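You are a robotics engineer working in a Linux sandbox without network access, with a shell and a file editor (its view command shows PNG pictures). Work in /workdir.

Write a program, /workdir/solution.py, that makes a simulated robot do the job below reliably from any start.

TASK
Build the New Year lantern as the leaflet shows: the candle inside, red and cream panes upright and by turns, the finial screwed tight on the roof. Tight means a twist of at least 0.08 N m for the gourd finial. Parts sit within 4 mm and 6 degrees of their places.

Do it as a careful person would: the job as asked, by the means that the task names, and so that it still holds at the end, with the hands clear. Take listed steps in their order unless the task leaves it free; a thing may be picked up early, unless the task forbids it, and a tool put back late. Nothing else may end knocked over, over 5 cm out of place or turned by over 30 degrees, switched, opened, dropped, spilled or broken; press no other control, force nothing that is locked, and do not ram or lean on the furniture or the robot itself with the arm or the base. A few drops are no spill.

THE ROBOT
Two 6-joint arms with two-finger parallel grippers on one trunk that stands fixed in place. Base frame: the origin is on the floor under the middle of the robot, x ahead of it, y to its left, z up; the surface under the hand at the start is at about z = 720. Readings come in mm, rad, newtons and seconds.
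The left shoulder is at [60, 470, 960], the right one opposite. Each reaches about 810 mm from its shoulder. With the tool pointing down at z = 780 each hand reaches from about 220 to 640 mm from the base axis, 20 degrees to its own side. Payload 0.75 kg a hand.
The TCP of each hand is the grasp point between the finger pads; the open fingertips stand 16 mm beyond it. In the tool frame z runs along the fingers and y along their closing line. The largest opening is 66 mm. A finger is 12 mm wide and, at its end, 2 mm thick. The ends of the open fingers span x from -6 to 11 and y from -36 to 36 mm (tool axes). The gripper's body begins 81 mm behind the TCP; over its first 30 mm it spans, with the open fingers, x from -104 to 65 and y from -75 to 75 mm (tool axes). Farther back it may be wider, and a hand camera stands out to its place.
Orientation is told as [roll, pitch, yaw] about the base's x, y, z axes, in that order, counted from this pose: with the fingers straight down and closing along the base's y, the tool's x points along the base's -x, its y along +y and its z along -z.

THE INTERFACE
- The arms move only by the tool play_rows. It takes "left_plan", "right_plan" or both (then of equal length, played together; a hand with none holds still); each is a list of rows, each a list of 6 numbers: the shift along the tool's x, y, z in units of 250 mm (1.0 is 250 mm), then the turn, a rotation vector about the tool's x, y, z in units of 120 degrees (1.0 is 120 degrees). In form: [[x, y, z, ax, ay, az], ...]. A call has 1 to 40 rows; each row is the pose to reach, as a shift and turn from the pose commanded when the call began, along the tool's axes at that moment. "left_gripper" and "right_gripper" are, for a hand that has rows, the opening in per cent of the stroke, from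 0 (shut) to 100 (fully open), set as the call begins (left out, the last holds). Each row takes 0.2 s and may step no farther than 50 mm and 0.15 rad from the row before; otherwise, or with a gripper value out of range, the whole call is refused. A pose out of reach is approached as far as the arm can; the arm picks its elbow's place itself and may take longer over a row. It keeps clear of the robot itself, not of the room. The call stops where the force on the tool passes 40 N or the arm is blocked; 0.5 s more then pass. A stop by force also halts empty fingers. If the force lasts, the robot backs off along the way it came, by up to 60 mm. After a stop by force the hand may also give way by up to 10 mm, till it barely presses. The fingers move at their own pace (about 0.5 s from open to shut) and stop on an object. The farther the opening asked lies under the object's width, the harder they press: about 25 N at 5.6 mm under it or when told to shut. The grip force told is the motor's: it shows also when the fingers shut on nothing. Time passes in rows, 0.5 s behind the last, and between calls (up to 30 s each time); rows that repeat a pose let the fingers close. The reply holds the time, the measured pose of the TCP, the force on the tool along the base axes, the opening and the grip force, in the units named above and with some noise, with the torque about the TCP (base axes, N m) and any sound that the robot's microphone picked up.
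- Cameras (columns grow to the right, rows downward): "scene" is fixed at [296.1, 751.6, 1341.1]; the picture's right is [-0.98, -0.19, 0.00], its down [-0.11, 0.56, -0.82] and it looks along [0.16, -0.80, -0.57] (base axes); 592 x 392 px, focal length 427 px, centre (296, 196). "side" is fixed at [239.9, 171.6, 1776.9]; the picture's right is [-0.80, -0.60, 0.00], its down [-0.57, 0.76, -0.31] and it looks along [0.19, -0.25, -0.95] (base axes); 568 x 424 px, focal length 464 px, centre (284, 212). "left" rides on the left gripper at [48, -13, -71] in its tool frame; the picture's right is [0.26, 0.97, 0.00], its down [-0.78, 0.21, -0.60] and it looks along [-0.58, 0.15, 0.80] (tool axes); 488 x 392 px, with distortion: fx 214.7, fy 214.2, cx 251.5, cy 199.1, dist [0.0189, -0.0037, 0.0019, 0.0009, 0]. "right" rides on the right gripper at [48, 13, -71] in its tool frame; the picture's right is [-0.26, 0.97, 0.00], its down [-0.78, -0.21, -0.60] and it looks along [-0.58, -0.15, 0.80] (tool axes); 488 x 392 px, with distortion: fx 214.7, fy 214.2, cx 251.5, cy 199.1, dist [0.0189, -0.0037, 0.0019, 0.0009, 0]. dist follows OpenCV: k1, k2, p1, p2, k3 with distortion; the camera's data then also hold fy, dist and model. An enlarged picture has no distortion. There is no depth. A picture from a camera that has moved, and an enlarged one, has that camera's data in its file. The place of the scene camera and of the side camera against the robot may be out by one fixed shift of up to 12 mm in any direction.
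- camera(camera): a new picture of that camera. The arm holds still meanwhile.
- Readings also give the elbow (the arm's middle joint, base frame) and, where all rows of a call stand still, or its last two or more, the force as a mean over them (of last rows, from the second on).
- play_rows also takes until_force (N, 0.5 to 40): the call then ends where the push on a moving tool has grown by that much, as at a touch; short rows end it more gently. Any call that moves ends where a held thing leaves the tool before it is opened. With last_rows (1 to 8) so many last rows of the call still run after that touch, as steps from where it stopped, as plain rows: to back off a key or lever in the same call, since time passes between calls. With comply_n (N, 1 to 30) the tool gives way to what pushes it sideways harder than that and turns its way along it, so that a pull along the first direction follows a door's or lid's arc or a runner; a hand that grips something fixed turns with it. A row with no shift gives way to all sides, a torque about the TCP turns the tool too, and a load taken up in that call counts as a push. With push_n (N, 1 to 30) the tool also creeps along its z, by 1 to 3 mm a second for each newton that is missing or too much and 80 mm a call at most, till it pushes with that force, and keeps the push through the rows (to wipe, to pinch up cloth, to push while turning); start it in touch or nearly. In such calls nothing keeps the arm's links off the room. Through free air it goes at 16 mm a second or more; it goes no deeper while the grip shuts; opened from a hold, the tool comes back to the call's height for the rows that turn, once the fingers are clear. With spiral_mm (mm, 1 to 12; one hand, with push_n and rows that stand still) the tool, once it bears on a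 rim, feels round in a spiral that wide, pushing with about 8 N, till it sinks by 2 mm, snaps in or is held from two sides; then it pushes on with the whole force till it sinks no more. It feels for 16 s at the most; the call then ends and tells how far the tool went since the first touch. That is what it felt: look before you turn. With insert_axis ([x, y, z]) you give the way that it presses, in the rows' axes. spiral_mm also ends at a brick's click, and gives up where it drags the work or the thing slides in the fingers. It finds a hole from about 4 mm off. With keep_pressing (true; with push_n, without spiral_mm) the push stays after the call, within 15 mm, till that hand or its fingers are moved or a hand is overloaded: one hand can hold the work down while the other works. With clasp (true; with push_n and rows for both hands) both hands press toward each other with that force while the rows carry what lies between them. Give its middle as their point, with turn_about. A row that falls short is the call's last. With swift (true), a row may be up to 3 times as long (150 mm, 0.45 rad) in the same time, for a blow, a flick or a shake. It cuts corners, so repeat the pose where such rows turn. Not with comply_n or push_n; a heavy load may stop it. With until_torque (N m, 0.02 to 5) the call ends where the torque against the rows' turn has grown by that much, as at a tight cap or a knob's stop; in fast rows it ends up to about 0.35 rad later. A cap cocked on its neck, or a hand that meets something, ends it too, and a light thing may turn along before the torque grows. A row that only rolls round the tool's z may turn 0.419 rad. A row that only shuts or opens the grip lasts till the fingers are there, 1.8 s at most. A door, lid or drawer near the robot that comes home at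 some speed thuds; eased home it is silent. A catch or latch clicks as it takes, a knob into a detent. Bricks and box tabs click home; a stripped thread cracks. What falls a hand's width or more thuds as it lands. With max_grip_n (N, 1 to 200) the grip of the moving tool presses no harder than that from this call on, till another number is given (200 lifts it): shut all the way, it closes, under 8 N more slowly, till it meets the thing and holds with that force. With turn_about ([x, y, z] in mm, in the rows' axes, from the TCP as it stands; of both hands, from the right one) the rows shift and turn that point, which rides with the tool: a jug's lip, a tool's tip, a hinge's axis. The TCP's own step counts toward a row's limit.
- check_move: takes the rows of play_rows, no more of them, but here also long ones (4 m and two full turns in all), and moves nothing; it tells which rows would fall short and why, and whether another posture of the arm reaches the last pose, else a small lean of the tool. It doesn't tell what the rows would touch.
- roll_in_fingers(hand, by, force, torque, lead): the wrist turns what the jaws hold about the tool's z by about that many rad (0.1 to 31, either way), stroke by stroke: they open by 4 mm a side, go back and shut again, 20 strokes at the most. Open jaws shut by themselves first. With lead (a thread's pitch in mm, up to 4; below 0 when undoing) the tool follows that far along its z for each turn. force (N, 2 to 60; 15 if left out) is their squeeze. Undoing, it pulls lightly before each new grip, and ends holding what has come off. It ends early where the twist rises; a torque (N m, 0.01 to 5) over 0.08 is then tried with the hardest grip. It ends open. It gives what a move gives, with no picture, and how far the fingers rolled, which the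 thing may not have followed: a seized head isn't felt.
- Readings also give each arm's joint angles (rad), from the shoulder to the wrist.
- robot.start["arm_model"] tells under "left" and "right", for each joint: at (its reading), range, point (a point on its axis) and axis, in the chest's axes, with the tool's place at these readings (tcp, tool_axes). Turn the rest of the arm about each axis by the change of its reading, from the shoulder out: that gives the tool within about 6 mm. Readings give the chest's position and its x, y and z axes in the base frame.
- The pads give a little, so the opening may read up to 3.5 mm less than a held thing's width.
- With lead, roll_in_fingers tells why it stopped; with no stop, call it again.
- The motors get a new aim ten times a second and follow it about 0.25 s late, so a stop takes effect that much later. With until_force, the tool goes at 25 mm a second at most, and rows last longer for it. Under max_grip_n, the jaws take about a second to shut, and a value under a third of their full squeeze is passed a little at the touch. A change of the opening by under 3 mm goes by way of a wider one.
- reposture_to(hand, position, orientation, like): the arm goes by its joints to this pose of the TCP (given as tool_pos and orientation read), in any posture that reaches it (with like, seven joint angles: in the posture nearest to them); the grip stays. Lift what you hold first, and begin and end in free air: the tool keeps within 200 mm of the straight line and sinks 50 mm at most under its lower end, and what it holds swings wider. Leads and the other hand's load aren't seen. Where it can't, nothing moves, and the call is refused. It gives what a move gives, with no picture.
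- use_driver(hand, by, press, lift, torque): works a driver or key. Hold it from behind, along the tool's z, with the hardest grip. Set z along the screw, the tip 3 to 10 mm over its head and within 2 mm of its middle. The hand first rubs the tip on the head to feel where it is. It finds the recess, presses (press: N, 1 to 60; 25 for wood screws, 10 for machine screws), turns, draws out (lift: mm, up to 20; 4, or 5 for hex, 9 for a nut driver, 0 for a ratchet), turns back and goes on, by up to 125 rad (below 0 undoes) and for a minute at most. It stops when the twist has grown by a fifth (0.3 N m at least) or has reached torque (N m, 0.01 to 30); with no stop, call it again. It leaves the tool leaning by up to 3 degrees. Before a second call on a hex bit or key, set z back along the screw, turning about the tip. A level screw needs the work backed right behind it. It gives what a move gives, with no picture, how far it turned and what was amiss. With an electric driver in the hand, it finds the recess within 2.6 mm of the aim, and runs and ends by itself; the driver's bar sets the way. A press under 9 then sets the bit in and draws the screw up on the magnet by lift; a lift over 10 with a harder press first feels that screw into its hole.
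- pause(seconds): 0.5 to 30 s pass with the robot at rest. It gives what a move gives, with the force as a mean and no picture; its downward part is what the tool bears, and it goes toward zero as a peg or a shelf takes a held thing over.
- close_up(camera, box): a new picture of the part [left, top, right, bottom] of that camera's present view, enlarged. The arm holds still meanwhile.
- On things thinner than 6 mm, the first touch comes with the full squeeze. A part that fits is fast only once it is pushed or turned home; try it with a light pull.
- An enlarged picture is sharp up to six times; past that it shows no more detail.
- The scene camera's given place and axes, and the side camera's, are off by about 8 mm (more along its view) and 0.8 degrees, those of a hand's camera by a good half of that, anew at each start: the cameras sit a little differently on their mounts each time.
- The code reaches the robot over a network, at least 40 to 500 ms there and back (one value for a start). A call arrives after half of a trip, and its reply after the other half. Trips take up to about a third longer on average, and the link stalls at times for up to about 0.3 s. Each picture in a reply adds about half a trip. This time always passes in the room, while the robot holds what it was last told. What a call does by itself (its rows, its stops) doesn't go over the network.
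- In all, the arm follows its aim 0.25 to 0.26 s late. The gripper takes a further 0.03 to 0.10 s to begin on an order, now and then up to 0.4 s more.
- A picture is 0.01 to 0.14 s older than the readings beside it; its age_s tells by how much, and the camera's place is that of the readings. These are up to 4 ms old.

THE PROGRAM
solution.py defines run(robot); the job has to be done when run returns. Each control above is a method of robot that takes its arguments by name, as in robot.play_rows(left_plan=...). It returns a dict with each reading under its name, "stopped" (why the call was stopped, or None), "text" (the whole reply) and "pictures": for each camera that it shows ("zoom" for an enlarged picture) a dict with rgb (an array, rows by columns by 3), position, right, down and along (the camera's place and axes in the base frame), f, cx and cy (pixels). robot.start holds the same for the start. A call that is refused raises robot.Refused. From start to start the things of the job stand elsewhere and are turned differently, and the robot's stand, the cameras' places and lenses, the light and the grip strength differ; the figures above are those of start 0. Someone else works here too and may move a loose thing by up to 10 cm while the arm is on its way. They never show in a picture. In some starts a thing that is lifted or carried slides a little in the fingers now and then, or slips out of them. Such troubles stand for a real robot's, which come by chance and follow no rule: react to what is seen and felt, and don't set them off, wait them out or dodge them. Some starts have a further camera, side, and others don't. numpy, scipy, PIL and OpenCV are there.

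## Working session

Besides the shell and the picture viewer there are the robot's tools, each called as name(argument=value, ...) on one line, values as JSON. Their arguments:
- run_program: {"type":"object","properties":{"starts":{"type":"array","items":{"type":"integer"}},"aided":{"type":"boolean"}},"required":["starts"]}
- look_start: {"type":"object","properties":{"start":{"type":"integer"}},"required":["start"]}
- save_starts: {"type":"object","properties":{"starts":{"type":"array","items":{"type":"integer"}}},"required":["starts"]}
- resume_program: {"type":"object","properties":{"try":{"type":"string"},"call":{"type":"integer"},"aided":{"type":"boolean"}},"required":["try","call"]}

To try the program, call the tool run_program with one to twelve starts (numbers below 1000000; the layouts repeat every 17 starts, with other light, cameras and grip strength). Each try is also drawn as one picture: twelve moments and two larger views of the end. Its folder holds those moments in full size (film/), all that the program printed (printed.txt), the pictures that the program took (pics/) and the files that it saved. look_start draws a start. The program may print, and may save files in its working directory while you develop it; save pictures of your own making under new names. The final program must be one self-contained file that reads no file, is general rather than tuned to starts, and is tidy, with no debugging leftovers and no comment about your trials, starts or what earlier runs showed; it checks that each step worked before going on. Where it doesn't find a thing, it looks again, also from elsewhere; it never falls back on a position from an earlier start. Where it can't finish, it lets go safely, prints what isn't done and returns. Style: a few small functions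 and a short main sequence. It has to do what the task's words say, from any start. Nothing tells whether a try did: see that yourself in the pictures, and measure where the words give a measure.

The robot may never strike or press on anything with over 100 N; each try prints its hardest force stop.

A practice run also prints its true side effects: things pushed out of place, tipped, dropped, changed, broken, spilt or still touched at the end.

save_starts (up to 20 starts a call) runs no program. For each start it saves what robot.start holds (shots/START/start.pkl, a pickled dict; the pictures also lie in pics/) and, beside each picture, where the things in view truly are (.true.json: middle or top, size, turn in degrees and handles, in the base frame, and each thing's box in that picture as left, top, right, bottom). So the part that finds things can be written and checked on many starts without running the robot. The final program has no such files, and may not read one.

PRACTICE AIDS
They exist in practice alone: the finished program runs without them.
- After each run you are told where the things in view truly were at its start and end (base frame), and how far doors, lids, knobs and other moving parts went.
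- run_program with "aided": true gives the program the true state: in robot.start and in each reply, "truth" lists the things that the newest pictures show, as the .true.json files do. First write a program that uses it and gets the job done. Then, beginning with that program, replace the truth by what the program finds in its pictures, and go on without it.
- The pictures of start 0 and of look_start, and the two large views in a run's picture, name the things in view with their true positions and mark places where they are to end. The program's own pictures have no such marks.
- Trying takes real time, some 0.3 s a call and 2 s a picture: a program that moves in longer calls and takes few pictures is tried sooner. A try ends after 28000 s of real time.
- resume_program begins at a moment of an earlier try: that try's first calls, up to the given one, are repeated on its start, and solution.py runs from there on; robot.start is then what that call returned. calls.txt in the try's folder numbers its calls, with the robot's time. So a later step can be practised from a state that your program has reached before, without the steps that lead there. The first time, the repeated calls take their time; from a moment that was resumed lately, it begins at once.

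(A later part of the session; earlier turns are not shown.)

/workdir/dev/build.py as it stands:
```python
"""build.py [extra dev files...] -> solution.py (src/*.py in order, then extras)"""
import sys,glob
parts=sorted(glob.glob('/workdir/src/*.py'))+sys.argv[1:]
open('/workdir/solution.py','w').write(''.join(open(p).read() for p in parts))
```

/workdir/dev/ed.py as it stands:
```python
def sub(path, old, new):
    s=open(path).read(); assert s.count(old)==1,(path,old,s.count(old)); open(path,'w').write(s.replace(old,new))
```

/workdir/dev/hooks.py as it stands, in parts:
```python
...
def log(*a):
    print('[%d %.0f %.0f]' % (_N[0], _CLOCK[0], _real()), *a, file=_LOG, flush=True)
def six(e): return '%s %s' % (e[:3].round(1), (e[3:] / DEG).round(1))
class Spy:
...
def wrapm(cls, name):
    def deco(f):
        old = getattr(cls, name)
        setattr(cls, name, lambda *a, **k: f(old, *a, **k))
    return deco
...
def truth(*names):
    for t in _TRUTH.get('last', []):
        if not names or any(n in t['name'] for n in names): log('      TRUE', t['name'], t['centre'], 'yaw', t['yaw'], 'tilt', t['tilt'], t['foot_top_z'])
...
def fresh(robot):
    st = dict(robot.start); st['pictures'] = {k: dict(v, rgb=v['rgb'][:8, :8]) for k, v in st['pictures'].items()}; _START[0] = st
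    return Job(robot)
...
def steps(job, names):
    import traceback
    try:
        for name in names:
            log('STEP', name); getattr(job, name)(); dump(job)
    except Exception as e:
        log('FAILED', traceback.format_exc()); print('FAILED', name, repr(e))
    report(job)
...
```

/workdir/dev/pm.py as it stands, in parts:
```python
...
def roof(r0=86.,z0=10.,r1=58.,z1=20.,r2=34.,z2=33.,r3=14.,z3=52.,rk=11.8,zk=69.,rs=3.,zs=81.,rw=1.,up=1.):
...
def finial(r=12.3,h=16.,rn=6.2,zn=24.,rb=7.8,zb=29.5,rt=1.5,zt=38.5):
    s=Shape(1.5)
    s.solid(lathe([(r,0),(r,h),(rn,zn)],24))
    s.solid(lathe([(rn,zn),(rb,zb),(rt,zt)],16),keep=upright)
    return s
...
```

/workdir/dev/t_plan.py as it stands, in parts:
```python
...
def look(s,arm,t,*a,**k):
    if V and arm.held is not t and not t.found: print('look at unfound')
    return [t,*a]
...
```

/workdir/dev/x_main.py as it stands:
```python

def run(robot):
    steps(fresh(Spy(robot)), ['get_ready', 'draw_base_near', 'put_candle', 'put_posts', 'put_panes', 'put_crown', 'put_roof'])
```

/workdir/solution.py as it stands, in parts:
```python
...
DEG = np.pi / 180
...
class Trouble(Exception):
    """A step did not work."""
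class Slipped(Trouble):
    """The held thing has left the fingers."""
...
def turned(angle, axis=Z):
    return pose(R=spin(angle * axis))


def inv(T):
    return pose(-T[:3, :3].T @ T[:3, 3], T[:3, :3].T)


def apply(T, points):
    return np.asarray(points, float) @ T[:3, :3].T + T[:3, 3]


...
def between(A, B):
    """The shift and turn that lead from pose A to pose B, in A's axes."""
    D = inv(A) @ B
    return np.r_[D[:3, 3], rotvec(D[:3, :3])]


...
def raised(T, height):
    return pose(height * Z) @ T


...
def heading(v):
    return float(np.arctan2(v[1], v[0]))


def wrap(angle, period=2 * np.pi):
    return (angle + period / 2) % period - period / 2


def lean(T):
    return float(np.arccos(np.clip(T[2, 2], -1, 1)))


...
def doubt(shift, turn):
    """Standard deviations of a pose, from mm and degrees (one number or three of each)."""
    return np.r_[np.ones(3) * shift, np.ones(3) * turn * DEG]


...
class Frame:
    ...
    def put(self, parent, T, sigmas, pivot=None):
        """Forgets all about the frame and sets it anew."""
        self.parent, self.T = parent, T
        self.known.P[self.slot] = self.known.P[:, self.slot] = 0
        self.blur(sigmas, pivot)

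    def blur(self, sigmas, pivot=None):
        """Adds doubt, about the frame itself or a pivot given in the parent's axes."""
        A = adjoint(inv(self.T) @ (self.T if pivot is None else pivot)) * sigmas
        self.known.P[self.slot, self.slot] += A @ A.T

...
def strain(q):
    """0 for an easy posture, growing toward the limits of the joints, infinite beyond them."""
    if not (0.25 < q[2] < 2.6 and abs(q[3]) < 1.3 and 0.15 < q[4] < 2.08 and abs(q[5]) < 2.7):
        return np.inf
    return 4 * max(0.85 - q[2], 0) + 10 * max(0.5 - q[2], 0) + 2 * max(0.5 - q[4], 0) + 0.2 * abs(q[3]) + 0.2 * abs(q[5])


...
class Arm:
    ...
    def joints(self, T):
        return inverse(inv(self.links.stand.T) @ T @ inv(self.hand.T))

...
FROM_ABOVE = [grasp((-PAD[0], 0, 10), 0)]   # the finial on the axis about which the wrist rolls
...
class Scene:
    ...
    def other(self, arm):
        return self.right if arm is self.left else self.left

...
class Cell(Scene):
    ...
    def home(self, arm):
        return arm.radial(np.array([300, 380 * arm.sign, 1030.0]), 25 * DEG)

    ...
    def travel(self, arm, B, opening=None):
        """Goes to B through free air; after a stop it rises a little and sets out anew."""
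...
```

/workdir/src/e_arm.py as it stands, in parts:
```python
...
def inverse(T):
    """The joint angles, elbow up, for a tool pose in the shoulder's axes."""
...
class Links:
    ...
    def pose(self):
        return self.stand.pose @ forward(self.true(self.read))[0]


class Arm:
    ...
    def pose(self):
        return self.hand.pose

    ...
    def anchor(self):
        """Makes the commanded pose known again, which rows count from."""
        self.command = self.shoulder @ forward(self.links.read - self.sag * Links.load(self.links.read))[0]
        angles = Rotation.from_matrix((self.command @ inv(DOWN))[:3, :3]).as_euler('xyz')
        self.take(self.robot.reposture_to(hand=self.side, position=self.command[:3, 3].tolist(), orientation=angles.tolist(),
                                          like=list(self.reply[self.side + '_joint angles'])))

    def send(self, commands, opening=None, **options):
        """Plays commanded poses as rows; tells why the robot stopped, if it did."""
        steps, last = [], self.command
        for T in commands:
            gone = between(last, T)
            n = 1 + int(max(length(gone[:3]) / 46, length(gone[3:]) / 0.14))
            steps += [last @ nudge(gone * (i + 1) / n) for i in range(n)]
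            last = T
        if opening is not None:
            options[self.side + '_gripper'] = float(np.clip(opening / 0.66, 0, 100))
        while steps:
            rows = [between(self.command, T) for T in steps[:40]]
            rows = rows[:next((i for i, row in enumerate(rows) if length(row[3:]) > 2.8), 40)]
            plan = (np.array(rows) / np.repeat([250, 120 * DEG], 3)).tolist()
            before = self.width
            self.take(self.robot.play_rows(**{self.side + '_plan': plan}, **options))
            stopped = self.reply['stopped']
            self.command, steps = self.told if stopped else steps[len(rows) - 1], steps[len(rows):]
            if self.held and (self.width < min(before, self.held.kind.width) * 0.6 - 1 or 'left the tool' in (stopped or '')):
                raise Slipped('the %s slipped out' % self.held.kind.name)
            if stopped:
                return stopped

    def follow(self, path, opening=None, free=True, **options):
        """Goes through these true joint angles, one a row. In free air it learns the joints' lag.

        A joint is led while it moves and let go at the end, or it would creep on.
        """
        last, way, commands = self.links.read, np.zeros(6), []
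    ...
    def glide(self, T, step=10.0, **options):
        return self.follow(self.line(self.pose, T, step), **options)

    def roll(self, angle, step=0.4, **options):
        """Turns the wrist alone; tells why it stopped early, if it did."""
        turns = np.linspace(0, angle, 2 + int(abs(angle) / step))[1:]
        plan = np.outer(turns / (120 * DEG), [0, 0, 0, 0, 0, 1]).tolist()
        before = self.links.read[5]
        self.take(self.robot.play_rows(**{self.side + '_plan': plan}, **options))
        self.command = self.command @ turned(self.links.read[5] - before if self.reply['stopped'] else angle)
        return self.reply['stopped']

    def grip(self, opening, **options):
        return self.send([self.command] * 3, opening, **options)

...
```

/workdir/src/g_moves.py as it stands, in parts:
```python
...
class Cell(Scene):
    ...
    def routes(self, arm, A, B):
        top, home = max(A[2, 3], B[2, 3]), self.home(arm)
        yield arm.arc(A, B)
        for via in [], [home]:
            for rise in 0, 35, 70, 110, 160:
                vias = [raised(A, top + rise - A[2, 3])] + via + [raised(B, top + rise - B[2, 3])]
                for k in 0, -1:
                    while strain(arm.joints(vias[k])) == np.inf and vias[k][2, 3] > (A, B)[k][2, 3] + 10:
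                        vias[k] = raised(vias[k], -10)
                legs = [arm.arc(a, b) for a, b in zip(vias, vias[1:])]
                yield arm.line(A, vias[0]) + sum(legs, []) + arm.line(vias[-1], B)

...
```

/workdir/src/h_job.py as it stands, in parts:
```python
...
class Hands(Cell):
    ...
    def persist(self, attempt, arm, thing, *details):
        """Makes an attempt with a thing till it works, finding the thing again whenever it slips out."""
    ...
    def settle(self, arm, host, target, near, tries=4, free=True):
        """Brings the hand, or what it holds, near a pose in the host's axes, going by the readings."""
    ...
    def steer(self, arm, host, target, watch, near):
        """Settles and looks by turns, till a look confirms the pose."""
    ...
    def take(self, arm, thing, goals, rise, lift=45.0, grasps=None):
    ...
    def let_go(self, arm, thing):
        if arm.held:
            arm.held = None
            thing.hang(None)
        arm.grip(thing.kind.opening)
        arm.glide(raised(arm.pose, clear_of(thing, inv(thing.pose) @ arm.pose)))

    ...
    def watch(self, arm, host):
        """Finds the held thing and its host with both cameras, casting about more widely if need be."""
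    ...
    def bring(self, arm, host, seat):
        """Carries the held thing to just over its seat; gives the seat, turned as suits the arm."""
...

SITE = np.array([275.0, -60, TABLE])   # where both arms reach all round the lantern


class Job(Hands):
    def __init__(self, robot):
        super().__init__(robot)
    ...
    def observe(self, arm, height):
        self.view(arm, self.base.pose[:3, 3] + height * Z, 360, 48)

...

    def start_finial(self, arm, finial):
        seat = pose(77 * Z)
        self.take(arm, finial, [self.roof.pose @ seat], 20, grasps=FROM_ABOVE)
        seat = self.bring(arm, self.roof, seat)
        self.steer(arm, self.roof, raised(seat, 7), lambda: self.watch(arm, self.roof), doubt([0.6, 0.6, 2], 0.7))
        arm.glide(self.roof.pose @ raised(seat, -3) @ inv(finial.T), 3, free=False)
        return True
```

```bash
cd /workdir; python3 - <<'E'
exec(open('dev/ed.py').read())
sub('src/e_arm.py', '''        before = self.links.read[5]
        self.take(self.robot.play_rows(**{self.side + '_plan': plan}, **options))
        self.command = self.command @ turned(self.links.read[5] - before if self.reply['stopped'] else angle)
        return self.reply['stopped']
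''', '''        self.take(self.robot.play_rows(**{self.side + '_plan': plan}, **options))
        self.command = self.command @ turned(angle)
        if self.reply['stopped']:
            self.anchor()

    def twist(self, steps):
        """Rolls on in small steps; gives the mean torque read after them."""
        readings = []
        for _ in range(steps):
            self.roll(0.04)
            readings.append(self.reply[self.side + '_wrist_torque'][2])
        return np.mean(readings)
''')
sub('src/e_arm.py', '''"""Turns the wrist alone; tells why it stopped early, if it did."""''', '''"""Turns the wrist alone."""''')
s=open('src/h_job.py').read()
s=s[:s.index('    def start_finial')]+'''    def start_finial(self, arm, finial):
        """Sets the finial on the stud and gives it its first turn."""
        seat = pose(77 * Z)
        self.take(arm, finial, [self.roof.pose @ seat], 20, grasps=FROM_ABOVE)
        seat = self.bring(arm, self.roof, seat)
        self.steer(arm, self.roof, raised(seat, 7), lambda: self.watch(arm, self.roof), doubt([0.6, 0.6, 2], 0.7))
        arm.glide(self.roof.pose @ raised(seat, -3) @ inv(finial.T), 3, free=False)
        arm.held = None
        finial.put(self.roof, raised(seat, -1), doubt([0.5, 0.5, 1.5], 1.0))
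        arm.roll(STROKE - arm.links.read[5], until_torque=0.1)
        return self.finial_height(arm) < seat[2, 3]

    def finial_height(self, arm):
        """Opens the fingers and sees how high the finial sits on the roof."""
        arm.grip(36)
        for amount in 1, 3, 8:
            self.finial.blur(doubt([0.2, 0.2, 1], [0.3, 0.3, 0]))
            self.roof.blur(doubt([0.3, 0.3, 0.1], [0.1, 0.1, 1.5]))
            self.base.blur(amount * doubt([0.7, 0.7, 0], [0, 0, 1.5]))
            seen = self.look(self.other(arm), self.finial, self.roof, self.crown, wide=True) + self.look(arm, self.finial, self.roof)
            if self.finial in seen and self.roof in seen:
                return self.finial.T[2, 3]
        arm.glide(raised(arm.pose, 50))
        raise Slipped('the finial is not on the roof')

    def wind_back(self, arm):
        """Turns the open hand back for a new stroke and centres it on the finial."""
        arm.roll(-STROKE - arm.links.read[5])
        turn = turned(heading((inv(self.roof.pose) @ arm.pose)[:3, 1]) - np.pi / 2)
        self.settle(arm, self.roof, raised(turn @ FROM_ABOVE[0], self.finial.T[2, 3]), doubt([0.8, 0.8, 2], 0.7))

    def screw_down(self, arm):
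        """Turns the finial stroke by stroke till it is home, and on till the twist shows that it is tight."""
        for _ in range(16):
            low = self.finial.T[2, 3] < HOME + 1.4
            self.wind_back(arm)
            idle = arm.twist(5 if low else 1)
            arm.grip(0)
            arm.roll(STROKE - arm.links.read[5], 0.15 if low else 0.4, until_torque=0.06)
            tight = low and any(arm.twist(3) - idle > TIGHT for _ in range(16) if arm.links.read[5] < STROKE - 0.1)
            if self.finial_height(arm) < HOME + 0.7 and tight:
                return True
        return False

    def put_finial(self):
        self.observe(self.left, 200)
        self.persist(self.start_finial, self.right, self.finial)
        tight = self.screw_down(self.right)
        self.let_go(self.right, self.finial)
        if not tight:
            raise Trouble('the finial does not get tight')

    def withdraw(self):
        for arm in self.arms:
            self.travel(arm, self.home(arm))
'''
s=s.replace('''reach all round the lantern
''','''reach all round the lantern
STROKE = 2.7                           # how far the wrist may roll either way
HOME = 69.8                            # the finial's height in the roof's axes when it is screwed down
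TIGHT = 0.12                           # N m, beyond the wrist's own friction
''')
open('src/h_job.py','w').write(s)
open('dev/hooks.py','a').write('''@wrapm(Arm, 'roll')
def _(old, a, angle, *ar, **k):
    q = a.links.read[5]; old(a, angle, *ar, **k); r = a.reply
    log('    roll %.2f q6 %.3f -> %.3f lag %.1f' % (angle, q, a.links.read[5], 1e3 * wrap(inverse(inv(a.shoulder) @ a.command)[5] - a.links.read[5])), 'torque', r['right_wrist_torque'], 'force', r['right_ft_force'], 'w', a.width, 'grip', r['right_finger_force'])
@wrapm(Job, 'finial_height')
def _(old, s, arm):
    z = old(s, arm); log('FINIAL on roof', s.finial.T[:3, 3], 'lean %.1f' % (lean(s.finial.T) / DEG), 'hand', apply(inv(s.roof.pose), arm.pose[:3, 3]), 'roof', six(between(pose(9 * Z), s.roof.T)), 'base yaw %.1f' % (heading(s.base.pose[:, 0]) / DEG)); truth('base', 'roof'); return z
ALL = ['get_ready', 'draw_base_near', 'put_candle', 'put_posts', 'put_panes', 'put_crown', 'put_roof', 'fetch_finial', 'put_finial', 'withdraw']
''')
open('dev/x_main.py','w').write('''
def overtighten(self):
    arm = self.right
    self.travel(arm, self.roof.pose @ raised(turned(heading((inv(self.roof.pose) @ arm.pose)[:3, 1]) - np.pi / 2) @ FROM_ABOVE[0], 110), 36)
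    self.finial_height(arm); self.wind_back(arm); self.finial_height(arm); self.wind_back(arm); log('IDLE', arm.twist(5)); arm.grip(0)
    for i in range(14):
        log('OVER', arm.twist(4)); self.look(self.left, self.roof); truth('base', 'roof')
    self.finial_height(arm); self.let_go(arm, self.finial)
Job.overtighten = overtighten
def run(robot):
    n = int(os.getcwd().split('start')[-1].split('/')[0]) if 'start' in os.getcwd() else int(robot.start['left_tool_pos'][0])
    steps(fresh(Spy(robot)), ALL[:-1] + ['overtighten'] * (n % 3 == 0) + ALL[-1:])
''')
E
python3 dev/build.py dev/hooks.py dev/x_main.py; python3 -m py_compile solution.py; cat dev/t_plan.py | head -70; python3 dev/t_plan.py 1 2 3 4 5 6 7 8 9 11 13 14 2>&1 | tail -30
```

```text
"""offline planning on all layouts with a perfect robot"""
import sys,glob,pickle,time,json
for p in sorted(glob.glob('/workdir/src/*.py')): exec(open(p).read())
np.set_printoptions(precision=2,suppress=True,linewidth=200)
V='-v' in sys.argv
def truth(n):
    out={}
    for f in glob.glob(f'/workdir/shots/{n}/pics/*.true.json'):
        for t in json.load(open(f))['things']: out[tuple(t['centre'])]=t
    return list(out.values())
ROWS=[0]
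def follow(s,path,opening=None,free=True,**k):
    bad=[q for q in path if not(0.3<q[2]<2.65 and abs(q[3])<3 and -0.1<q[4]<2.15 and abs(q[5])<2.95)]
    if bad: print('   LIMIT',s.side,len(bad),bad[len(bad)//2])
    ROWS[0]+=len(path)+5
    s.links.read=path[-1].copy()
    if opening is not None: s.width=opening
Arm.follow=follow; Arm.anchor=lambda s:None
def grip(s,o,**k): s.width=o if o else s.want
Arm.grip=grip
def look(s,arm,t,*a,**k):
    if V and arm.held is not t and not t.found: print('look at unfound')
    return [t,*a]
Scene.look=look; Scene.look_at_fingers=lambda s,a:True
def search(s,arm,kinds):
    for t in s.all(*kinds): t.found=True
Scene.search=search
ot=Hands.take
def take(s,arm,t,*a,**k):
    arm.want=t.kind.width-1; return ot(s,arm,t,*a,**k)
Hands.take=take
op=Hands.plan_grasp
def pg(s,arm,t,*a):
    r=op(s,arm,t,*a)
    if V or r[0]>2.5: print('   grasp',arm.side,t.kind.name,'cost %.2f'%r[0],'tilt %.0f'%(180-lean(r[1])/DEG),'q',arm.joints(t.pose@r[1]),'gap %.0f'%s.clearance(arm,t.pose@r[1],t.kind.opening,t))
    return r
Hands.plan_grasp=pg
otr=Cell.travel
def tr(s,arm,B,*a,**k):
    t=time.time(); r=ROWS[0]; otr(s,arm,B,*a,**k)
    if V or time.time()-t>6: print('      travel',arm.side,B[:3,3].round(),'rows',ROWS[0]-r,'q',arm.links.read,'cpu %.1f'%(time.time()-t))
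Cell.travel=tr
FIN={0:(672,130),13:(675,80),5:(767,287)}
for n in [int(a) for a in sys.argv[1:] if a[0]!='-']:
    class R: start=pickle.load(open(f'/workdir/shots/{n}/start.pkl','rb'))
    J=Job(R); tt=truth(n); ROWS[0]=0; t0=time.time()
    for t in J.things:
        if t.kind is FINIAL:
            y0=np.mean([x['centre'][1] for x in truth(n) if 'post' in x['name']])-315; t.expect(pose((*FIN.get(n,(680,y0+220)),722)),1,1); continue
        m=next(x for x in tt if all(w in x['name'] for w in t.kind.name.split())); tt.remove(m)
        t.expect(pose((*m['centre'][:2],m['centre'][2]-m['size'][2]/2))@turned((m['yaw']+90*('pane' in m['name']))*DEG),1,1)
    try:
        for step in STEPS if 'STEPS' in globals() else ['get_ready','draw_base_near','put_candle','put_posts','put_panes','put_crown','put_roof','fetch_finial','start_finial']:
            if V: print(step)
            getattr(J,step)()
        print(n,'ok rows',ROWS[0],'cpu %.0f'%(time.time()-t0))
    except Trouble as e: print(n,'TROUBLE',step,e)
Traceback (most recent call last):
  File "/workdir/dev/t_plan.py", line 55, in <module>
    getattr(J,step)()
    ~~~~~~~~~~~~~~~^^
TypeError: Job.start_finial() missing 2 required positional arguments: 'arm' and 'finial'
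```

```bash
cd /workdir; python3 - <<'E'
exec(open('dev/ed.py').read())
sub('dev/t_plan.py',"'start_finial']","'put_finial','withdraw']")
sub('dev/t_plan.py',"def grip(s,o","Arm.roll=lambda *a,**k:None; Job.screw_down=lambda *a:True\ndef grip(s,o")
E
python3 dev/t_plan.py 1 2 3 4 5 6 7 8 9 11 13 14 2>&1 | tail -40
```

```text
1 ok rows 3012 cpu 10
2 ok rows 3034 cpu 10
3 ok rows 3035 cpu 8
4 ok rows 3006 cpu 7
5 ok rows 3097 cpu 11
   LIMIT right 2 [0.83 1.05 0.29 0.   1.8  0.55]
6 ok rows 3035 cpu 10
   LIMIT right 2 [0.83 1.05 0.29 0.   1.8  0.55]
7 ok rows 3005 cpu 8
8 ok rows 3010 cpu 7
   LIMIT right 2 [ 0.83  1.05  0.3  -0.    1.8   0.55]
9 ok rows 3014 cpu 8
11 ok rows 3033 cpu 9
   LIMIT left 2 [-0.78  0.95  0.3  -0.59  1.28  0.78]
13 ok rows 3107 cpu 13
14 ok rows 3045 cpu 8
```

```bash
cd /workdir; python3 - <<'E'
exec(open('dev/ed.py').read())
sub('src/g_moves.py',"while strain(arm.joints(vias[k])) == np.inf and","while strain(arm.joints(vias[k])) > 2.0 and")
E
python3 dev/t_plan.py 0 1 2 3 4 5 6 7 8 9 10 11 12 13 14 15 16 2>&1 | tail -40; python3 dev/build.py dev/hooks.py dev/x_main.py; python3 -m py_compile solution.py
```

```text
0 ok rows 3031 cpu 9
1 ok rows 3005 cpu 8
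2 ok rows 3027 cpu 7
3 ok rows 3028 cpu 10
4 ok rows 2999 cpu 8
5 ok rows 3094 cpu 9
6 ok rows 3027 cpu 9
7 ok rows 2997 cpu 7
8 ok rows 3003 cpu 7
9 ok rows 3008 cpu 8
10 ok rows 3004 cpu 7
11 ok rows 3026 cpu 8
12 ok rows 3026 cpu 8
13 ok rows 3099 cpu 8
14 ok rows 3038 cpu 7
15 ok rows 3026 cpu 7
16 ok rows 3030 cpu 7
```

run_program(starts=[1,2,3,4,5,6,7,8,9,11,13,14], aided=true)

```text
start 1: the program ran to its end; ended at 557 s after 378 calls; force stops 0; side effects: none; picture: runs/019_start1/film.png
truly, at the start (base frame, mm): lantern base middle [535.0, 50.0, 739.0], turned -90.0 degrees; lantern post middle [450.0, 465.0, 798.0], turned -90.0 degrees; lantern post middle [450.0, 425.0, 798.0], turned -90.0 degrees; lantern post middle [450.0, 385.0, 798.0], turned -90.0 degrees; lantern post middle [450.0, 345.0, 798.0], turned -90.0 degrees; lantern post middle [450.0, 305.0, 798.0], turned -90.0 degrees; lantern post middle [450.0, 265.0, 798.0], turned -90.0 degrees; lantern crown middle [605.0, 395.0, 742.0], turned -90.0 degrees; battery candle middle [520.0, 270.0, 761.0], turned -90.0 degrees; red lantern pane middle [442.0, -183.0, 787.0], turned -90.0 degrees; cream lantern pane middle [442.0, -347.0, 787.0], turned -90.0 degrees; red lantern pane middle [442.0, -265.0, 787.0], turned -90.0 degrees; cream lantern pane middle [495.0, -183.0, 787.0], turned -90.0 degrees; red lantern pane middle [495.0, -347.0, 787.0], turned -90.0 degrees; cream lantern pane middle [495.0, -265.0, 787.0], turned -90.0 degrees; lantern roof middle [642.0, -331.0, 765.0], turned 167.0 degrees
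truly, at the end (base frame, mm): lantern base middle [286.0, -59.0, 739.0], turned -120.0 degrees; lantern post middle [251.0, 1.0, 813.0], turned 165.0 degrees; lantern post middle [320.0, 2.0, 813.0], turned 165.0 degrees; lantern post middle [216.0, -59.0, 813.0], turned -149.0 degrees; lantern post middle [356.0, -59.0, 813.0], turned 166.0 degrees; lantern post middle [251.0, -120.0, 813.0], turned 135.0 degrees; lantern post middle [321.0, -120.0, 813.0], turned -120.0 degrees; lantern crown middle [605.0, 395.0, 742.0], turned -90.0 degrees; battery candle middle [286.0, -59.0, 776.0], turned -59.0 degrees; red lantern pane middle [448.0, -183.0, 787.0], turned -90.0 degrees; cream lantern pane middle [442.0, -347.0, 787.0], turned -90.0 degrees; red lantern pane middle [442.0, -265.0, 787.0], turned -90.0 degrees; cream lantern pane middle [495.0, -183.0, 787.0], turned -90.0 degrees; red lantern pane middle [495.0, -347.0, 787.0], turned -90.0 degrees; cream lantern pane middle [495.0, -265.0, 787.0], turned -90.0 degrees; lantern roof middle [642.0, -331.0, 765.0], turned 167.0 degrees
FAILED put_panes Trouble('the red pane could not be taken')

start 2: the program ran to its end; ended at 861 s after 474 calls; force stops 0; side effects: none; picture: runs/019_start2/film.png
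truly, at the start (base frame, mm): lantern base middle [535.0, 0.0, 739.0], turned -90.0 degrees; lantern post middle [450.0, 415.0, 798.0], turned -90.0 degrees; lantern post middle [450.0, 375.0, 798.0], turned -90.0 degrees; lantern post middle [450.0, 335.0, 798.0], turned -90.0 degrees; lantern post middle [450.0, 295.0, 798.0], turned -90.0 degrees; lantern post middle [450.0, 255.0, 798.0], turned -90.0 degrees; lantern post middle [450.0, 215.0, 798.0], turned -90.0 degrees; lantern crown middle [605.0, 345.0, 742.0], turned -90.0 degrees; battery candle middle [520.0, 220.0, 761.0], turned -90.0 degrees; red lantern pane middle [442.0, -233.0, 787.0], turned -90.0 degrees; cream lantern pane middle [442.0, -397.0, 787.0], turned -90.0 degrees; red lantern pane middle [442.0, -315.0, 787.0], turned -90.0 degrees; cream lantern pane middle [495.0, -233.0, 787.0], turned -90.0 degrees; red lantern pane middle [495.0, -397.0, 787.0], turned -90.0 degrees; cream lantern pane middle [495.0, -315.0, 787.0], turned -90.0 degrees; lantern roof middle [626.0, -337.0, 765.0], turned -87.0 degrees
truly, at the end (base frame, mm): lantern base middle [278.0, -66.0, 739.0], turned -120.0 degrees; lantern post middle [243.0, -5.0, 813.0], turned -120.0 degrees; lantern post middle [313.0, -5.0, 813.0], turned 166.0 degrees; lantern post middle [208.0, -66.0, 813.0], turned -150.0 degrees; lantern post middle [349.0, -66.0, 813.0], turned 165.0 degrees; lantern post middle [243.0, -126.0, 813.0], turned 136.0 degrees; lantern post middle [313.0, -126.0, 813.0], turned 166.0 degrees; lantern crown middle [605.0, 345.0, 742.0], turned -90.0 degrees; battery candle middle [279.0, -66.0, 776.0], turned -44.0 degrees; red lantern pane middle [331.0, -37.0, 802.0], turned -60.0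 degrees; cream lantern pane middle [442.0, -397.0, 787.0], turned -90.0 degrees; red lantern pane middle [442.0, -315.0, 787.0], turned -90.0 degrees; cream lantern pane middle [495.0, -233.0, 787.0], turned -90.0 degrees; red lantern pane middle [495.0, -397.0, 787.0], turned -90.0 degrees; cream lantern pane middle [495.0, -315.0, 787.0], turned -90.0 degrees; lantern roof middle [626.0, -337.0, 765.0], turned -87.0 degrees
FAILED put_panes Trouble('the red pane could not be taken')

start 3: the program ran to its end; ended at 750 s after 449 calls; force stops 0; side effects: lantern pane5 is still touched; picture: runs/019_start3/film.png
truly, at the start (base frame, mm): lantern base middle [535.0, -50.0, 739.0], turned -90.0 degrees; lantern post middle [450.0, 365.0, 798.0], turned -90.0 degrees; lantern post middle [450.0, 325.0, 798.0], turned -90.0 degrees; lantern post middle [450.0, 285.0, 798.0], turned -90.0 degrees; lantern post middle [450.0, 245.0, 798.0], turned -90.0 degrees; lantern post middle [450.0, 205.0, 798.0], turned -90.0 degrees; lantern post middle [450.0, 165.0, 798.0], turned -90.0 degrees; lantern crown middle [605.0, 295.0, 742.0], turned -90.0 degrees; battery candle middle [520.0, 170.0, 761.0], turned -90.0 degrees; red lantern pane middle [442.0, -283.0, 787.0], turned -90.0 degrees; cream lantern pane middle [442.0, -447.0, 787.0], turned -90.0 degrees; red lantern pane middle [442.0, -365.0, 787.0], turned -90.0 degrees; cream lantern pane middle [495.0, -283.0, 787.0], turned -90.0 degrees; red lantern pane middle [495.0, -447.0, 787.0], turned -90.0 degrees; cream lantern pane middle [495.0, -365.0, 787.0], turned -90.0 degrees; lantern roof middle [638.0, -375.0, 765.0], turned -95.0 degrees
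truly, at the end (base frame, mm): lantern base middle [287.0, -50.0, 739.0], turned -108.0 degrees; lantern post middle [241.0, 2.0, 813.0], turned -153.0 degrees; lantern post middle [309.0, 16.0, 813.0], turned 179.0 degrees; lantern post middle [219.0, -64.0, 813.0], turned -124.0 degrees; lantern post middle [356.0, -36.0, 813.0], turned 141.0 degrees; lantern post middle [265.0, -117.0, 813.0], turned 162.0 degrees; lantern post middle [334.0, -103.0, 813.0], turned 175.0 degrees; lantern crown middle [605.0, 295.0, 742.0], turned -90.0 degrees; battery candle middle [288.0, -51.0, 776.0], turned -48.0 degrees; red lantern pane middle [336.0, -8.0, 802.0], turned -48.0 degrees; cream lantern pane middle [346.0, -69.0, 802.0], turned -108.0 degrees; red lantern pane middle [234.0, -31.0, 802.0], turned -108.0 degrees; cream lantern pane middle [275.0, 9.0, 802.0], turned -168.0 degrees; red lantern pane middle [300.0, -114.0, 802.0], turned -168.0 degrees; cream lantern pane middle [242.0, -89.0, 828.0], turned -48.0 degrees; lantern roof middle [638.0, -375.0, 765.0], turned -95.0 degrees
FAILED put_panes Trouble('the cream pane does not go in')

start 4: the program ran to its end; ended at 115 s after 70 calls; force stops 0; side effects: none; picture: runs/019_start4/film.png
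truly, at the start (base frame, mm): lantern base middle [535.0, 50.0, 739.0], turned -90.0 degrees; lantern post middle [450.0, 465.0, 798.0], turned -90.0 degrees; lantern post middle [450.0, 425.0, 798.0], turned -90.0 degrees; lantern post middle [450.0, 385.0, 798.0], turned -90.0 degrees; lantern post middle [450.0, 345.0, 798.0], turned -90.0 degrees; lantern post middle [450.0, 305.0, 798.0], turned -90.0 degrees; lantern post middle [450.0, 265.0, 798.0], turned -90.0 degrees; lantern crown middle [710.0, 403.0, 739.0], turned -161.0 degrees; battery candle middle [520.0, 270.0, 761.0], turned -90.0 degrees; red lantern pane middle [442.0, -183.0, 787.0], turned -90.0 degrees; cream lantern pane middle [442.0, -347.0, 787.0], turned -90.0 degrees; red lantern pane middle [442.0, -265.0, 787.0], turned -90.0 degrees; cream lantern pane middle [495.0, -183.0, 787.0], turned -90.0 degrees; red lantern pane middle [495.0, -347.0, 787.0], turned -90.0 degrees; cream lantern pane middle [495.0, -265.0, 787.0], turned -90.0 degrees; lantern roof middle [642.0, -327.0, 765.0], turned 16.0 degrees
truly, at the end (base frame, mm): lantern base middle [628.0, 62.0, 739.0], turned -93.0 degrees; lantern post middle [450.0, 465.0, 798.0], turned -90.0 degrees; lantern post middle [450.0, 425.0, 798.0], turned -90.0 degrees; lantern post middle [450.0, 385.0, 798.0], turned -90.0 degrees; lantern post middle [450.0, 345.0, 798.0], turned -90.0 degrees; lantern post middle [450.0, 305.0, 798.0], turned -90.0 degrees; lantern post middle [450.0, 265.0, 798.0], turned -90.0 degrees; lantern crown middle [710.0, 403.0, 739.0], turned -161.0 degrees; battery candle middle [520.0, 270.0, 761.0], turned -90.0 degrees; red lantern pane middle [442.0, -183.0, 787.0], turned -90.0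 degrees; cream lantern pane middle [442.0, -347.0, 787.0], turned -90.0 degrees; red lantern pane middle [442.0, -265.0, 787.0], turned -90.0 degrees; cream lantern pane middle [495.0, -183.0, 787.0], turned -90.0 degrees; red lantern pane middle [495.0, -347.0, 787.0], turned -90.0 degrees; cream lantern pane middle [495.0, -265.0, 787.0], turned -90.0 degrees; lantern roof middle [642.0, -327.0, 765.0], turned 16.0 degrees
FAILED draw_base_near Trouble('the base is out of reach')

start 5: the program ran to its end; ended at 1339 s after 680 calls; force stops 0; side effects: none; picture: runs/019_start5/film.png
truly, at the start (base frame, mm): lantern base middle [334.0, 12.0, 739.0], turned 84.0 degrees; lantern post middle [450.0, 415.0, 798.0], turned -90.0 degrees; lantern post middle [450.0, 375.0, 798.0], turned -90.0 degrees; lantern post middle [450.0, 335.0, 798.0], turned -90.0 degrees; lantern post middle [450.0, 295.0, 798.0], turned -90.0 degrees; lantern post middle [450.0, 255.0, 798.0], turned -90.0 degrees; lantern post middle [450.0, 215.0, 798.0], turned -90.0 degrees; lantern crown middle [605.0, 345.0, 742.0], turned -90.0 degrees; battery candle middle [520.0, 220.0, 761.0], turned -90.0 degrees; red lantern pane middle [442.0, -233.0, 787.0], turned -90.0 degrees; cream lantern pane middle [442.0, -397.0, 787.0], turned -90.0 degrees; red lantern pane middle [442.0, -315.0, 787.0], turned -90.0 degrees; cream lantern pane middle [495.0, -233.0, 787.0], turned -90.0 degrees; red lantern pane middle [495.0, -397.0, 787.0], turned -90.0 degrees; cream lantern pane middle [495.0, -315.0, 787.0], turned -90.0 degrees; lantern roof middle [623.0, -354.0, 765.0], turned -85.0 degrees
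truly, at the end (base frame, mm): lantern base middle [276.0, -62.0, 739.0], turned 94.0 degrees; lantern post middle [272.0, 8.0, 813.0], turned -131.0 degrees; lantern post middle [213.0, -31.0, 813.0], turned -129.0 degrees; lantern post middle [334.0, -23.0, 813.0], turned 169.0 degrees; lantern post middle [339.0, -93.0, 813.0], turned 139.0 degrees; lantern post middle [281.0, -132.0, 813.0], turned 168.0 degrees; lantern crown middle [276.0, -62.0, 877.0], turned -146.0 degrees; battery candle middle [276.0, -62.0, 776.0], turned -41.0 degrees; red lantern pane middle [300.0, -11.0, 802.0], turned -26.0 degrees; cream lantern pane middle [245.0, -15.0, 802.0], turned -146.0 degrees; red lantern pane middle [307.0, -109.0, 802.0], turned -146.0 degrees; cream lantern pane middle [332.0, -57.0, 802.0], turned -86.0 degrees; red lantern pane middle [211.0, -65.0, 802.0], turned -86.0 degrees; cream lantern pane middle [250.0, -112.0, 802.0], turned -26.0 degrees; lantern roof middle [276.0, -62.0, 918.0], turned -27.0 degrees; gourd finial middle [276.0, -62.0, 966.0], turned 127.0 degrees

start 6: the program ran to its end; ended at 1030 s after 606 calls; force stops 13, the hardest at 65 N; side effects: none; picture: runs/019_start6/film.png
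truly, at the start (base frame, mm): lantern base middle [535.0, -50.0, 739.0], turned -90.0 degrees; lantern post middle [450.0, 365.0, 798.0], turned -90.0 degrees; lantern post middle [450.0, 325.0, 798.0], turned -90.0 degrees; lantern post middle [450.0, 285.0, 798.0], turned -90.0 degrees; lantern post middle [450.0, 245.0, 798.0], turned -90.0 degrees; lantern post middle [450.0, 205.0, 798.0], turned -90.0 degrees; lantern post middle [450.0, 165.0, 798.0], turned -90.0 degrees; lantern crown middle [674.0, 359.0, 739.0], turned -101.0 degrees; battery candle middle [520.0, 170.0, 761.0], turned -90.0 degrees; red lantern pane middle [442.0, -283.0, 787.0], turned -90.0 degrees; cream lantern pane middle [442.0, -447.0, 787.0], turned -90.0 degrees; red lantern pane middle [442.0, -365.0, 787.0], turned -90.0 degrees; cream lantern pane middle [495.0, -283.0, 787.0], turned -90.0 degrees; red lantern pane middle [501.0, -447.0, 787.0], turned -90.0 degrees; cream lantern pane middle [495.0, -365.0, 787.0], turned -90.0 degrees; lantern roof middle [616.0, -365.0, 765.0], turned -90.0 degrees
truly, at the end (base frame, mm): lantern base middle [276.0, -59.0, 739.0], turned -120.0 degrees; lantern post middle [241.0, 2.0, 813.0], turned -104.0 degrees; lantern post middle [311.0, 1.0, 813.0], turned 133.0 degrees; lantern post middle [206.0, -59.0, 813.0], turned -136.0 degrees; lantern post middle [346.0, -60.0, 813.0], turned 148.0 degrees; lantern post middle [240.0, -120.0, 813.0], turned 165.0 degrees; lantern post middle [311.0, -120.0, 813.0], turned 164.0 degrees; lantern crown middle [276.0, -59.0, 877.0], turned -120.0 degrees; battery candle middle [276.0, -59.0, 776.0], turned -60.0 degrees; red lantern pane middle [325.0, -32.0, 802.0], turned -60.0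 degrees; cream lantern pane middle [328.0, -90.0, 802.0], turned -120.0 degrees; red lantern pane middle [224.0, -29.0, 802.0], turned -120.0 degrees; cream lantern pane middle [276.0, 1.0, 802.0], turned 180.0 degrees; red lantern pane middle [274.0, -120.0, 802.0], turned 180.0 degrees; cream lantern pane middle [224.0, -89.0, 802.0], turned -60.0 degrees; lantern roof middle [277.0, -60.0, 918.0], turned -60.0 degrees
FAILED fetch_finial Trouble('the finial could not be taken')

start 7: the program ran to its end; ended at 1313 s after 780 calls; force stops 0; side effects: none; picture: runs/019_start7/film.png
truly, at the start (base frame, mm): lantern base middle [339.0, 9.0, 739.0], turned -38.0 degrees; lantern post middle [450.0, 415.0, 798.0], turned -90.0 degrees; lantern post middle [450.0, 375.0, 798.0], turned -90.0 degrees; lantern post middle [450.0, 335.0, 798.0], turned -90.0 degrees; lantern post middle [450.0, 295.0, 798.0], turned -90.0 degrees; lantern post middle [450.0, 255.0, 798.0], turned -90.0 degrees; lantern post middle [450.0, 215.0, 798.0], turned -90.0 degrees; lantern crown middle [664.0, 374.0, 741.0], turned 82.0 degrees; battery candle middle [520.0, 220.0, 761.0], turned -90.0 degrees; red lantern pane middle [442.0, -233.0, 787.0], turned -90.0 degrees; cream lantern pane middle [442.0, -397.0, 787.0], turned -90.0 degrees; red lantern pane middle [442.0, -315.0, 787.0], turned -90.0 degrees; cream lantern pane middle [495.0, -233.0, 787.0], turned -90.0 degrees; red lantern pane middle [495.0, -397.0, 787.0], turned -90.0 degrees; cream lantern pane middle [495.0, -315.0, 787.0], turned -90.0 degrees; lantern roof middle [638.0, -346.0, 765.0], turned 154.0 degrees
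truly, at the end (base frame, mm): lantern base middle [269.0, -65.0, 739.0], turned -29.0 degrees; lantern post middle [267.0, 5.0, 813.0], turned -103.0 degrees; lantern post middle [207.0, -31.0, 813.0], turned 136.0 degrees; lantern post middle [329.0, -29.0, 813.0], turned 136.0 degrees; lantern post middle [209.0, -101.0, 813.0], turned 138.0 degrees; lantern post middle [330.0, -99.0, 813.0], turned 166.0 degrees; lantern post middle [270.0, -135.0, 813.0], turned 135.0 degrees; lantern crown middle [269.0, -64.0, 877.0], turned 31.0 degrees; battery candle middle [269.0, -65.0, 776.0], turned -43.0 degrees; red lantern pane middle [299.0, -13.0, 802.0], turned -28.0 degrees; cream lantern pane middle [238.0, -13.0, 802.0], turned -149.0 degrees; red lantern pane middle [213.0, -68.0, 802.0], turned -89.0 degrees; cream lantern pane middle [330.0, -65.0, 802.0], turned -89.0 degrees; red lantern pane middle [300.0, -118.0, 802.0], turned -149.0 degrees; cream lantern pane middle [241.0, -119.0, 802.0], turned -29.0 degrees; lantern roof middle [270.0, -64.0, 918.0], turned -149.0 degrees

start 8: the program ran to its end; ended at 435 s after 336 calls; force stops 0; side effects: none; picture: runs/019_start8/film.png
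truly, at the start (base frame, mm): lantern base middle [535.0, 50.0, 739.0], turned -90.0 degrees; lantern post middle [450.0, 465.0, 798.0], turned -90.0 degrees; lantern post middle [450.0, 425.0, 798.0], turned -90.0 degrees; lantern post middle [450.0, 385.0, 798.0], turned -90.0 degrees; lantern post middle [450.0, 345.0, 798.0], turned -90.0 degrees; lantern post middle [450.0, 305.0, 798.0], turned -90.0 degrees; lantern post middle [450.0, 265.0, 798.0], turned -90.0 degrees; lantern crown middle [605.0, 395.0, 742.0], turned -90.0 degrees; battery candle middle [520.0, 270.0, 761.0], turned -90.0 degrees; red lantern pane middle [442.0, -183.0, 787.0], turned -90.0 degrees; cream lantern pane middle [442.0, -347.0, 787.0], turned -90.0 degrees; red lantern pane middle [442.0, -265.0, 787.0], turned -90.0 degrees; cream lantern pane middle [495.0, -183.0, 787.0], turned -90.0 degrees; red lantern pane middle [495.0, -347.0, 787.0], turned -90.0 degrees; cream lantern pane middle [495.0, -265.0, 787.0], turned -90.0 degrees; lantern roof middle [603.0, -321.0, 765.0], turned 93.0 degrees
truly, at the end (base frame, mm): lantern base middle [275.0, -61.0, 739.0], turned -121.0 degrees; lantern post middle [450.0, 465.0, 798.0], turned -90.0 degrees; lantern post middle [205.0, -60.0, 813.0], turned -110.0 degrees; lantern post middle [345.0, -62.0, 813.0], turned 163.0 degrees; lantern post middle [239.0, -121.0, 813.0], turned 151.0 degrees; lantern post middle [442.0, 299.0, 798.0], turned -104.0 degrees; lantern post middle [309.0, -122.0, 813.0], turned -164.0 degrees; lantern crown middle [605.0, 395.0, 742.0], turned -90.0 degrees; battery candle middle [275.0, -61.0, 776.0], turned -60.0 degrees; red lantern pane middle [442.0, -183.0, 787.0], turned -90.0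 degrees; cream lantern pane middle [442.0, -347.0, 787.0], turned -90.0 degrees; red lantern pane middle [442.0, -265.0, 787.0], turned -90.0 degrees; cream lantern pane middle [495.0, -183.0, 787.0], turned -90.0 degrees; red lantern pane middle [495.0, -347.0, 787.0], turned -90.0 degrees; cream lantern pane middle [495.0, -265.0, 787.0], turned -90.0 degrees; lantern roof middle [603.0, -321.0, 765.0], turned 93.0 degrees
FAILED put_posts Trouble('the post could not be taken')

start 9: the program ran to its end; ended at 426 s after 217 calls; force stops 0; side effects: none; picture: runs/019_start9/film.png
truly, at the start (base frame, mm): lantern base middle [350.0, 5.0, 739.0], turned 100.0 degrees; lantern post middle [450.0, 415.0, 798.0], turned -90.0 degrees; lantern post middle [450.0, 375.0, 798.0], turned -90.0 degrees; lantern post middle [450.0, 335.0, 798.0], turned -90.0 degrees; lantern post middle [450.0, 295.0, 798.0], turned -90.0 degrees; lantern post middle [450.0, 255.0, 798.0], turned -90.0 degrees; lantern post middle [450.0, 215.0, 798.0], turned -90.0 degrees; lantern crown middle [605.0, 345.0, 742.0], turned -90.0 degrees; battery candle middle [520.0, 220.0, 761.0], turned -90.0 degrees; red lantern pane middle [442.0, -233.0, 787.0], turned -90.0 degrees; cream lantern pane middle [442.0, -397.0, 787.0], turned -90.0 degrees; red lantern pane middle [442.0, -315.0, 787.0], turned -90.0 degrees; cream lantern pane middle [495.0, -233.0, 787.0], turned -90.0 degrees; red lantern pane middle [501.0, -397.0, 787.0], turned -90.0 degrees; cream lantern pane middle [495.0, -315.0, 787.0], turned -90.0 degrees; lantern roof middle [616.0, -315.0, 765.0], turned -90.0 degrees
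truly, at the end (base frame, mm): lantern base middle [295.0, -43.0, 739.0], turned 93.0 degrees; lantern post middle [450.0, 415.0, 798.0], turned -90.0 degrees; lantern post middle [450.0, 375.0, 798.0], turned -90.0 degrees; lantern post middle [450.0, 335.0, 798.0], turned -90.0 degrees; lantern post middle [450.0, 295.0, 798.0], turned -90.0 degrees; lantern post middle [450.0, 255.0, 798.0], turned -90.0 degrees; lantern post middle [450.0, 215.0, 798.0], turned -90.0 degrees; lantern crown middle [605.0, 345.0, 742.0], turned -90.0 degrees; battery candle middle [520.0, 220.0, 761.0], turned -90.0 degrees; red lantern pane middle [442.0, -233.0, 787.0], turned -90.0 degrees; cream lantern pane middle [442.0, -397.0, 787.0], turned -90.0 degrees; red lantern pane middle [442.0, -315.0, 787.0], turned -90.0 degrees; cream lantern pane middle [495.0, -233.0, 787.0], turned -90.0 degrees; red lantern pane middle [501.0, -397.0, 787.0], turned -90.0 degrees; cream lantern pane middle [495.0, -315.0, 787.0], turned -90.0 degrees; lantern roof middle [616.0, -315.0, 765.0], turned -90.0 degrees
FAILED draw_base_near Trouble('the base could not be taken')

start 11: the program ran to its end; ended at 425 s after 221 calls; force stops 0; side effects: lantern post2 is still touched; picture: runs/019_start11/film.png
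truly, at the start (base frame, mm): lantern base middle [535.0, -50.0, 739.0], turned -90.0 degrees; lantern post middle [450.0, 365.0, 798.0], turned -90.0 degrees; lantern post middle [450.0, 325.0, 798.0], turned -90.0 degrees; lantern post middle [450.0, 285.0, 798.0], turned -90.0 degrees; lantern post middle [450.0, 245.0, 798.0], turned -90.0 degrees; lantern post middle [450.0, 205.0, 798.0], turned -90.0 degrees; lantern post middle [450.0, 165.0, 798.0], turned -90.0 degrees; lantern crown middle [605.0, 295.0, 742.0], turned -90.0 degrees; battery candle middle [520.0, 170.0, 761.0], turned -90.0 degrees; red lantern pane middle [442.0, -283.0, 787.0], turned -90.0 degrees; cream lantern pane middle [442.0, -447.0, 787.0], turned -90.0 degrees; red lantern pane middle [442.0, -365.0, 787.0], turned -90.0 degrees; cream lantern pane middle [495.0, -283.0, 787.0], turned -90.0 degrees; red lantern pane middle [501.0, -447.0, 787.0], turned -90.0 degrees; cream lantern pane middle [495.0, -365.0, 787.0], turned -90.0 degrees; lantern roof middle [616.0, -365.0, 765.0], turned -90.0 degrees
truly, at the end (base frame, mm): lantern base middle [274.0, -60.0, 739.0], turned -120.0 degrees; lantern post middle [450.0, 365.0, 798.0], turned -90.0 degrees; lantern post middle [450.0, 325.0, 798.0], turned -90.0 degrees; lantern post middle [199.0, -61.0, 842.0], turned -135.0 degrees; lantern post middle [344.0, -60.0, 813.0], turned 150.0 degrees; lantern post middle [239.0, -121.0, 813.0], turned 151.0 degrees; lantern post middle [309.0, -121.0, 813.0], turned 165.0 degrees; lantern crown middle [605.0, 295.0, 742.0], turned -90.0 degrees; battery candle middle [274.0, -61.0, 776.0], turned -75.0 degrees; red lantern pane middle [442.0, -283.0, 787.0], turned -90.0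 degrees; cream lantern pane middle [442.0, -447.0, 787.0], turned -90.0 degrees; red lantern pane middle [442.0, -365.0, 787.0], turned -90.0 degrees; cream lantern pane middle [495.0, -283.0, 787.0], turned -90.0 degrees; red lantern pane middle [501.0, -447.0, 787.0], turned -90.0 degrees; cream lantern pane middle [495.0, -365.0, 787.0], turned -90.0 degrees; lantern roof middle [616.0, -365.0, 765.0], turned -90.0 degrees
FAILED put_posts Trouble('the post does not go in')

start 13: the program ran to its end; ended at 944 s after 563 calls; force stops 0; side effects: lantern pane5 is still touched; picture: runs/019_start13/film.png
truly, at the start (base frame, mm): lantern base middle [535.0, 0.0, 739.0], turned -90.0 degrees; lantern post middle [450.0, 415.0, 798.0], turned -90.0 degrees; lantern post middle [450.0, 375.0, 798.0], turned -90.0 degrees; lantern post middle [450.0, 335.0, 798.0], turned -90.0 degrees; lantern post middle [450.0, 295.0, 798.0], turned -90.0 degrees; lantern post middle [450.0, 255.0, 798.0], turned -90.0 degrees; lantern post middle [450.0, 215.0, 798.0], turned -90.0 degrees; lantern crown middle [605.0, 345.0, 742.0], turned -90.0 degrees; battery candle middle [520.0, 220.0, 761.0], turned -90.0 degrees; red lantern pane middle [442.0, -233.0, 787.0], turned -90.0 degrees; cream lantern pane middle [442.0, -397.0, 787.0], turned -90.0 degrees; red lantern pane middle [442.0, -315.0, 787.0], turned -90.0 degrees; cream lantern pane middle [495.0, -233.0, 787.0], turned -90.0 degrees; red lantern pane middle [495.0, -397.0, 787.0], turned -90.0 degrees; cream lantern pane middle [495.0, -315.0, 787.0], turned -90.0 degrees; lantern roof middle [641.0, -328.0, 765.0], turned -172.0 degrees
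truly, at the end (base frame, mm): lantern base middle [277.0, -61.0, 739.0], turned -121.0 degrees; lantern post middle [243.0, 0.0, 813.0], turned -105.0 degrees; lantern post middle [313.0, -1.0, 813.0], turned 164.0 degrees; lantern post middle [207.0, -60.0, 813.0], turned -136.0 degrees; lantern post middle [347.0, -63.0, 813.0], turned 164.0 degrees; lantern post middle [241.0, -121.0, 813.0], turned 134.0 degrees; lantern post middle [311.0, -122.0, 813.0], turned 164.0 degrees; lantern crown middle [605.0, 345.0, 742.0], turned -90.0 degrees; battery candle middle [276.0, -61.0, 776.0], turned -46.0 degrees; red lantern pane middle [332.0, -31.0, 802.0], turned -61.0 degrees; cream lantern pane middle [330.0, -94.0, 802.0], turned -121.0 degrees; red lantern pane middle [225.0, -30.0, 802.0], turned -121.0 degrees; cream lantern pane middle [278.0, -1.0, 802.0], turned 179.0 degrees; red lantern pane middle [277.0, -122.0, 802.0], turned 179.0 degrees; cream lantern pane middle [226.0, -88.0, 828.0], turned -61.0 degrees; lantern roof middle [641.0, -328.0, 765.0], turned -172.0 degrees
FAILED put_panes Trouble('the cream pane does not go in')

start 14: the program ran to its end; ended at 964 s after 630 calls; force stops 0; side effects: none; picture: runs/019_start14/film.png
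truly, at the start (base frame, mm): lantern base middle [348.0, -32.0, 739.0], turned -134.0 degrees; lantern post middle [450.0, 365.0, 798.0], turned -90.0 degrees; lantern post middle [450.0, 325.0, 798.0], turned -90.0 degrees; lantern post middle [450.0, 285.0, 798.0], turned -90.0 degrees; lantern post middle [450.0, 245.0, 798.0], turned -90.0 degrees; lantern post middle [450.0, 205.0, 798.0], turned -90.0 degrees; lantern post middle [450.0, 165.0, 798.0], turned -90.0 degrees; lantern crown middle [688.0, 334.0, 741.0], turned -1.0 degrees; battery candle middle [520.0, 170.0, 761.0], turned -90.0 degrees; red lantern pane middle [442.0, -283.0, 787.0], turned -90.0 degrees; cream lantern pane middle [442.0, -447.0, 787.0], turned -90.0 degrees; red lantern pane middle [442.0, -365.0, 787.0], turned -90.0 degrees; cream lantern pane middle [495.0, -283.0, 787.0], turned -90.0 degrees; red lantern pane middle [501.0, -447.0, 787.0], turned -90.0 degrees; cream lantern pane middle [495.0, -365.0, 787.0], turned -90.0 degrees; lantern roof middle [616.0, -365.0, 765.0], turned -90.0 degrees
truly, at the end (base frame, mm): lantern base middle [279.0, -66.0, 739.0], turned -145.0 degrees; lantern post middle [272.0, 4.0, 813.0], turned -91.0 degrees; lantern post middle [215.0, -37.0, 813.0], turned 80.0 degrees; lantern post middle [336.0, -25.0, 813.0], turned 171.0 degrees; lantern post middle [222.0, -107.0, 813.0], turned 138.0 degrees; lantern post middle [343.0, -95.0, 813.0], turned 145.0 degrees; lantern post middle [286.0, -136.0, 813.0], turned 179.0 degrees; lantern crown middle [279.0, -66.0, 877.0], turned -85.0 degrees; battery candle middle [279.0, -67.0, 776.0], turned -53.0 degrees; red lantern pane middle [307.0, -7.0, 802.0], turned -25.0 degrees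; cream lantern pane middle [244.0, -17.0, 802.0], turned -145.0 degrees; red lantern pane middle [312.0, -114.0, 802.0], turned -145.0 degrees; cream lantern pane middle [339.0, -61.0, 802.0], turned -85.0 degrees; red lantern pane middle [218.0, -73.0, 802.0], turned -85.0 degrees; cream lantern pane middle [256.0, -118.0, 802.0], turned -25.0 degrees; lantern roof middle [278.0, -67.0, 918.0], turned -25.0 degrees
SLIPPED crown14 437
```

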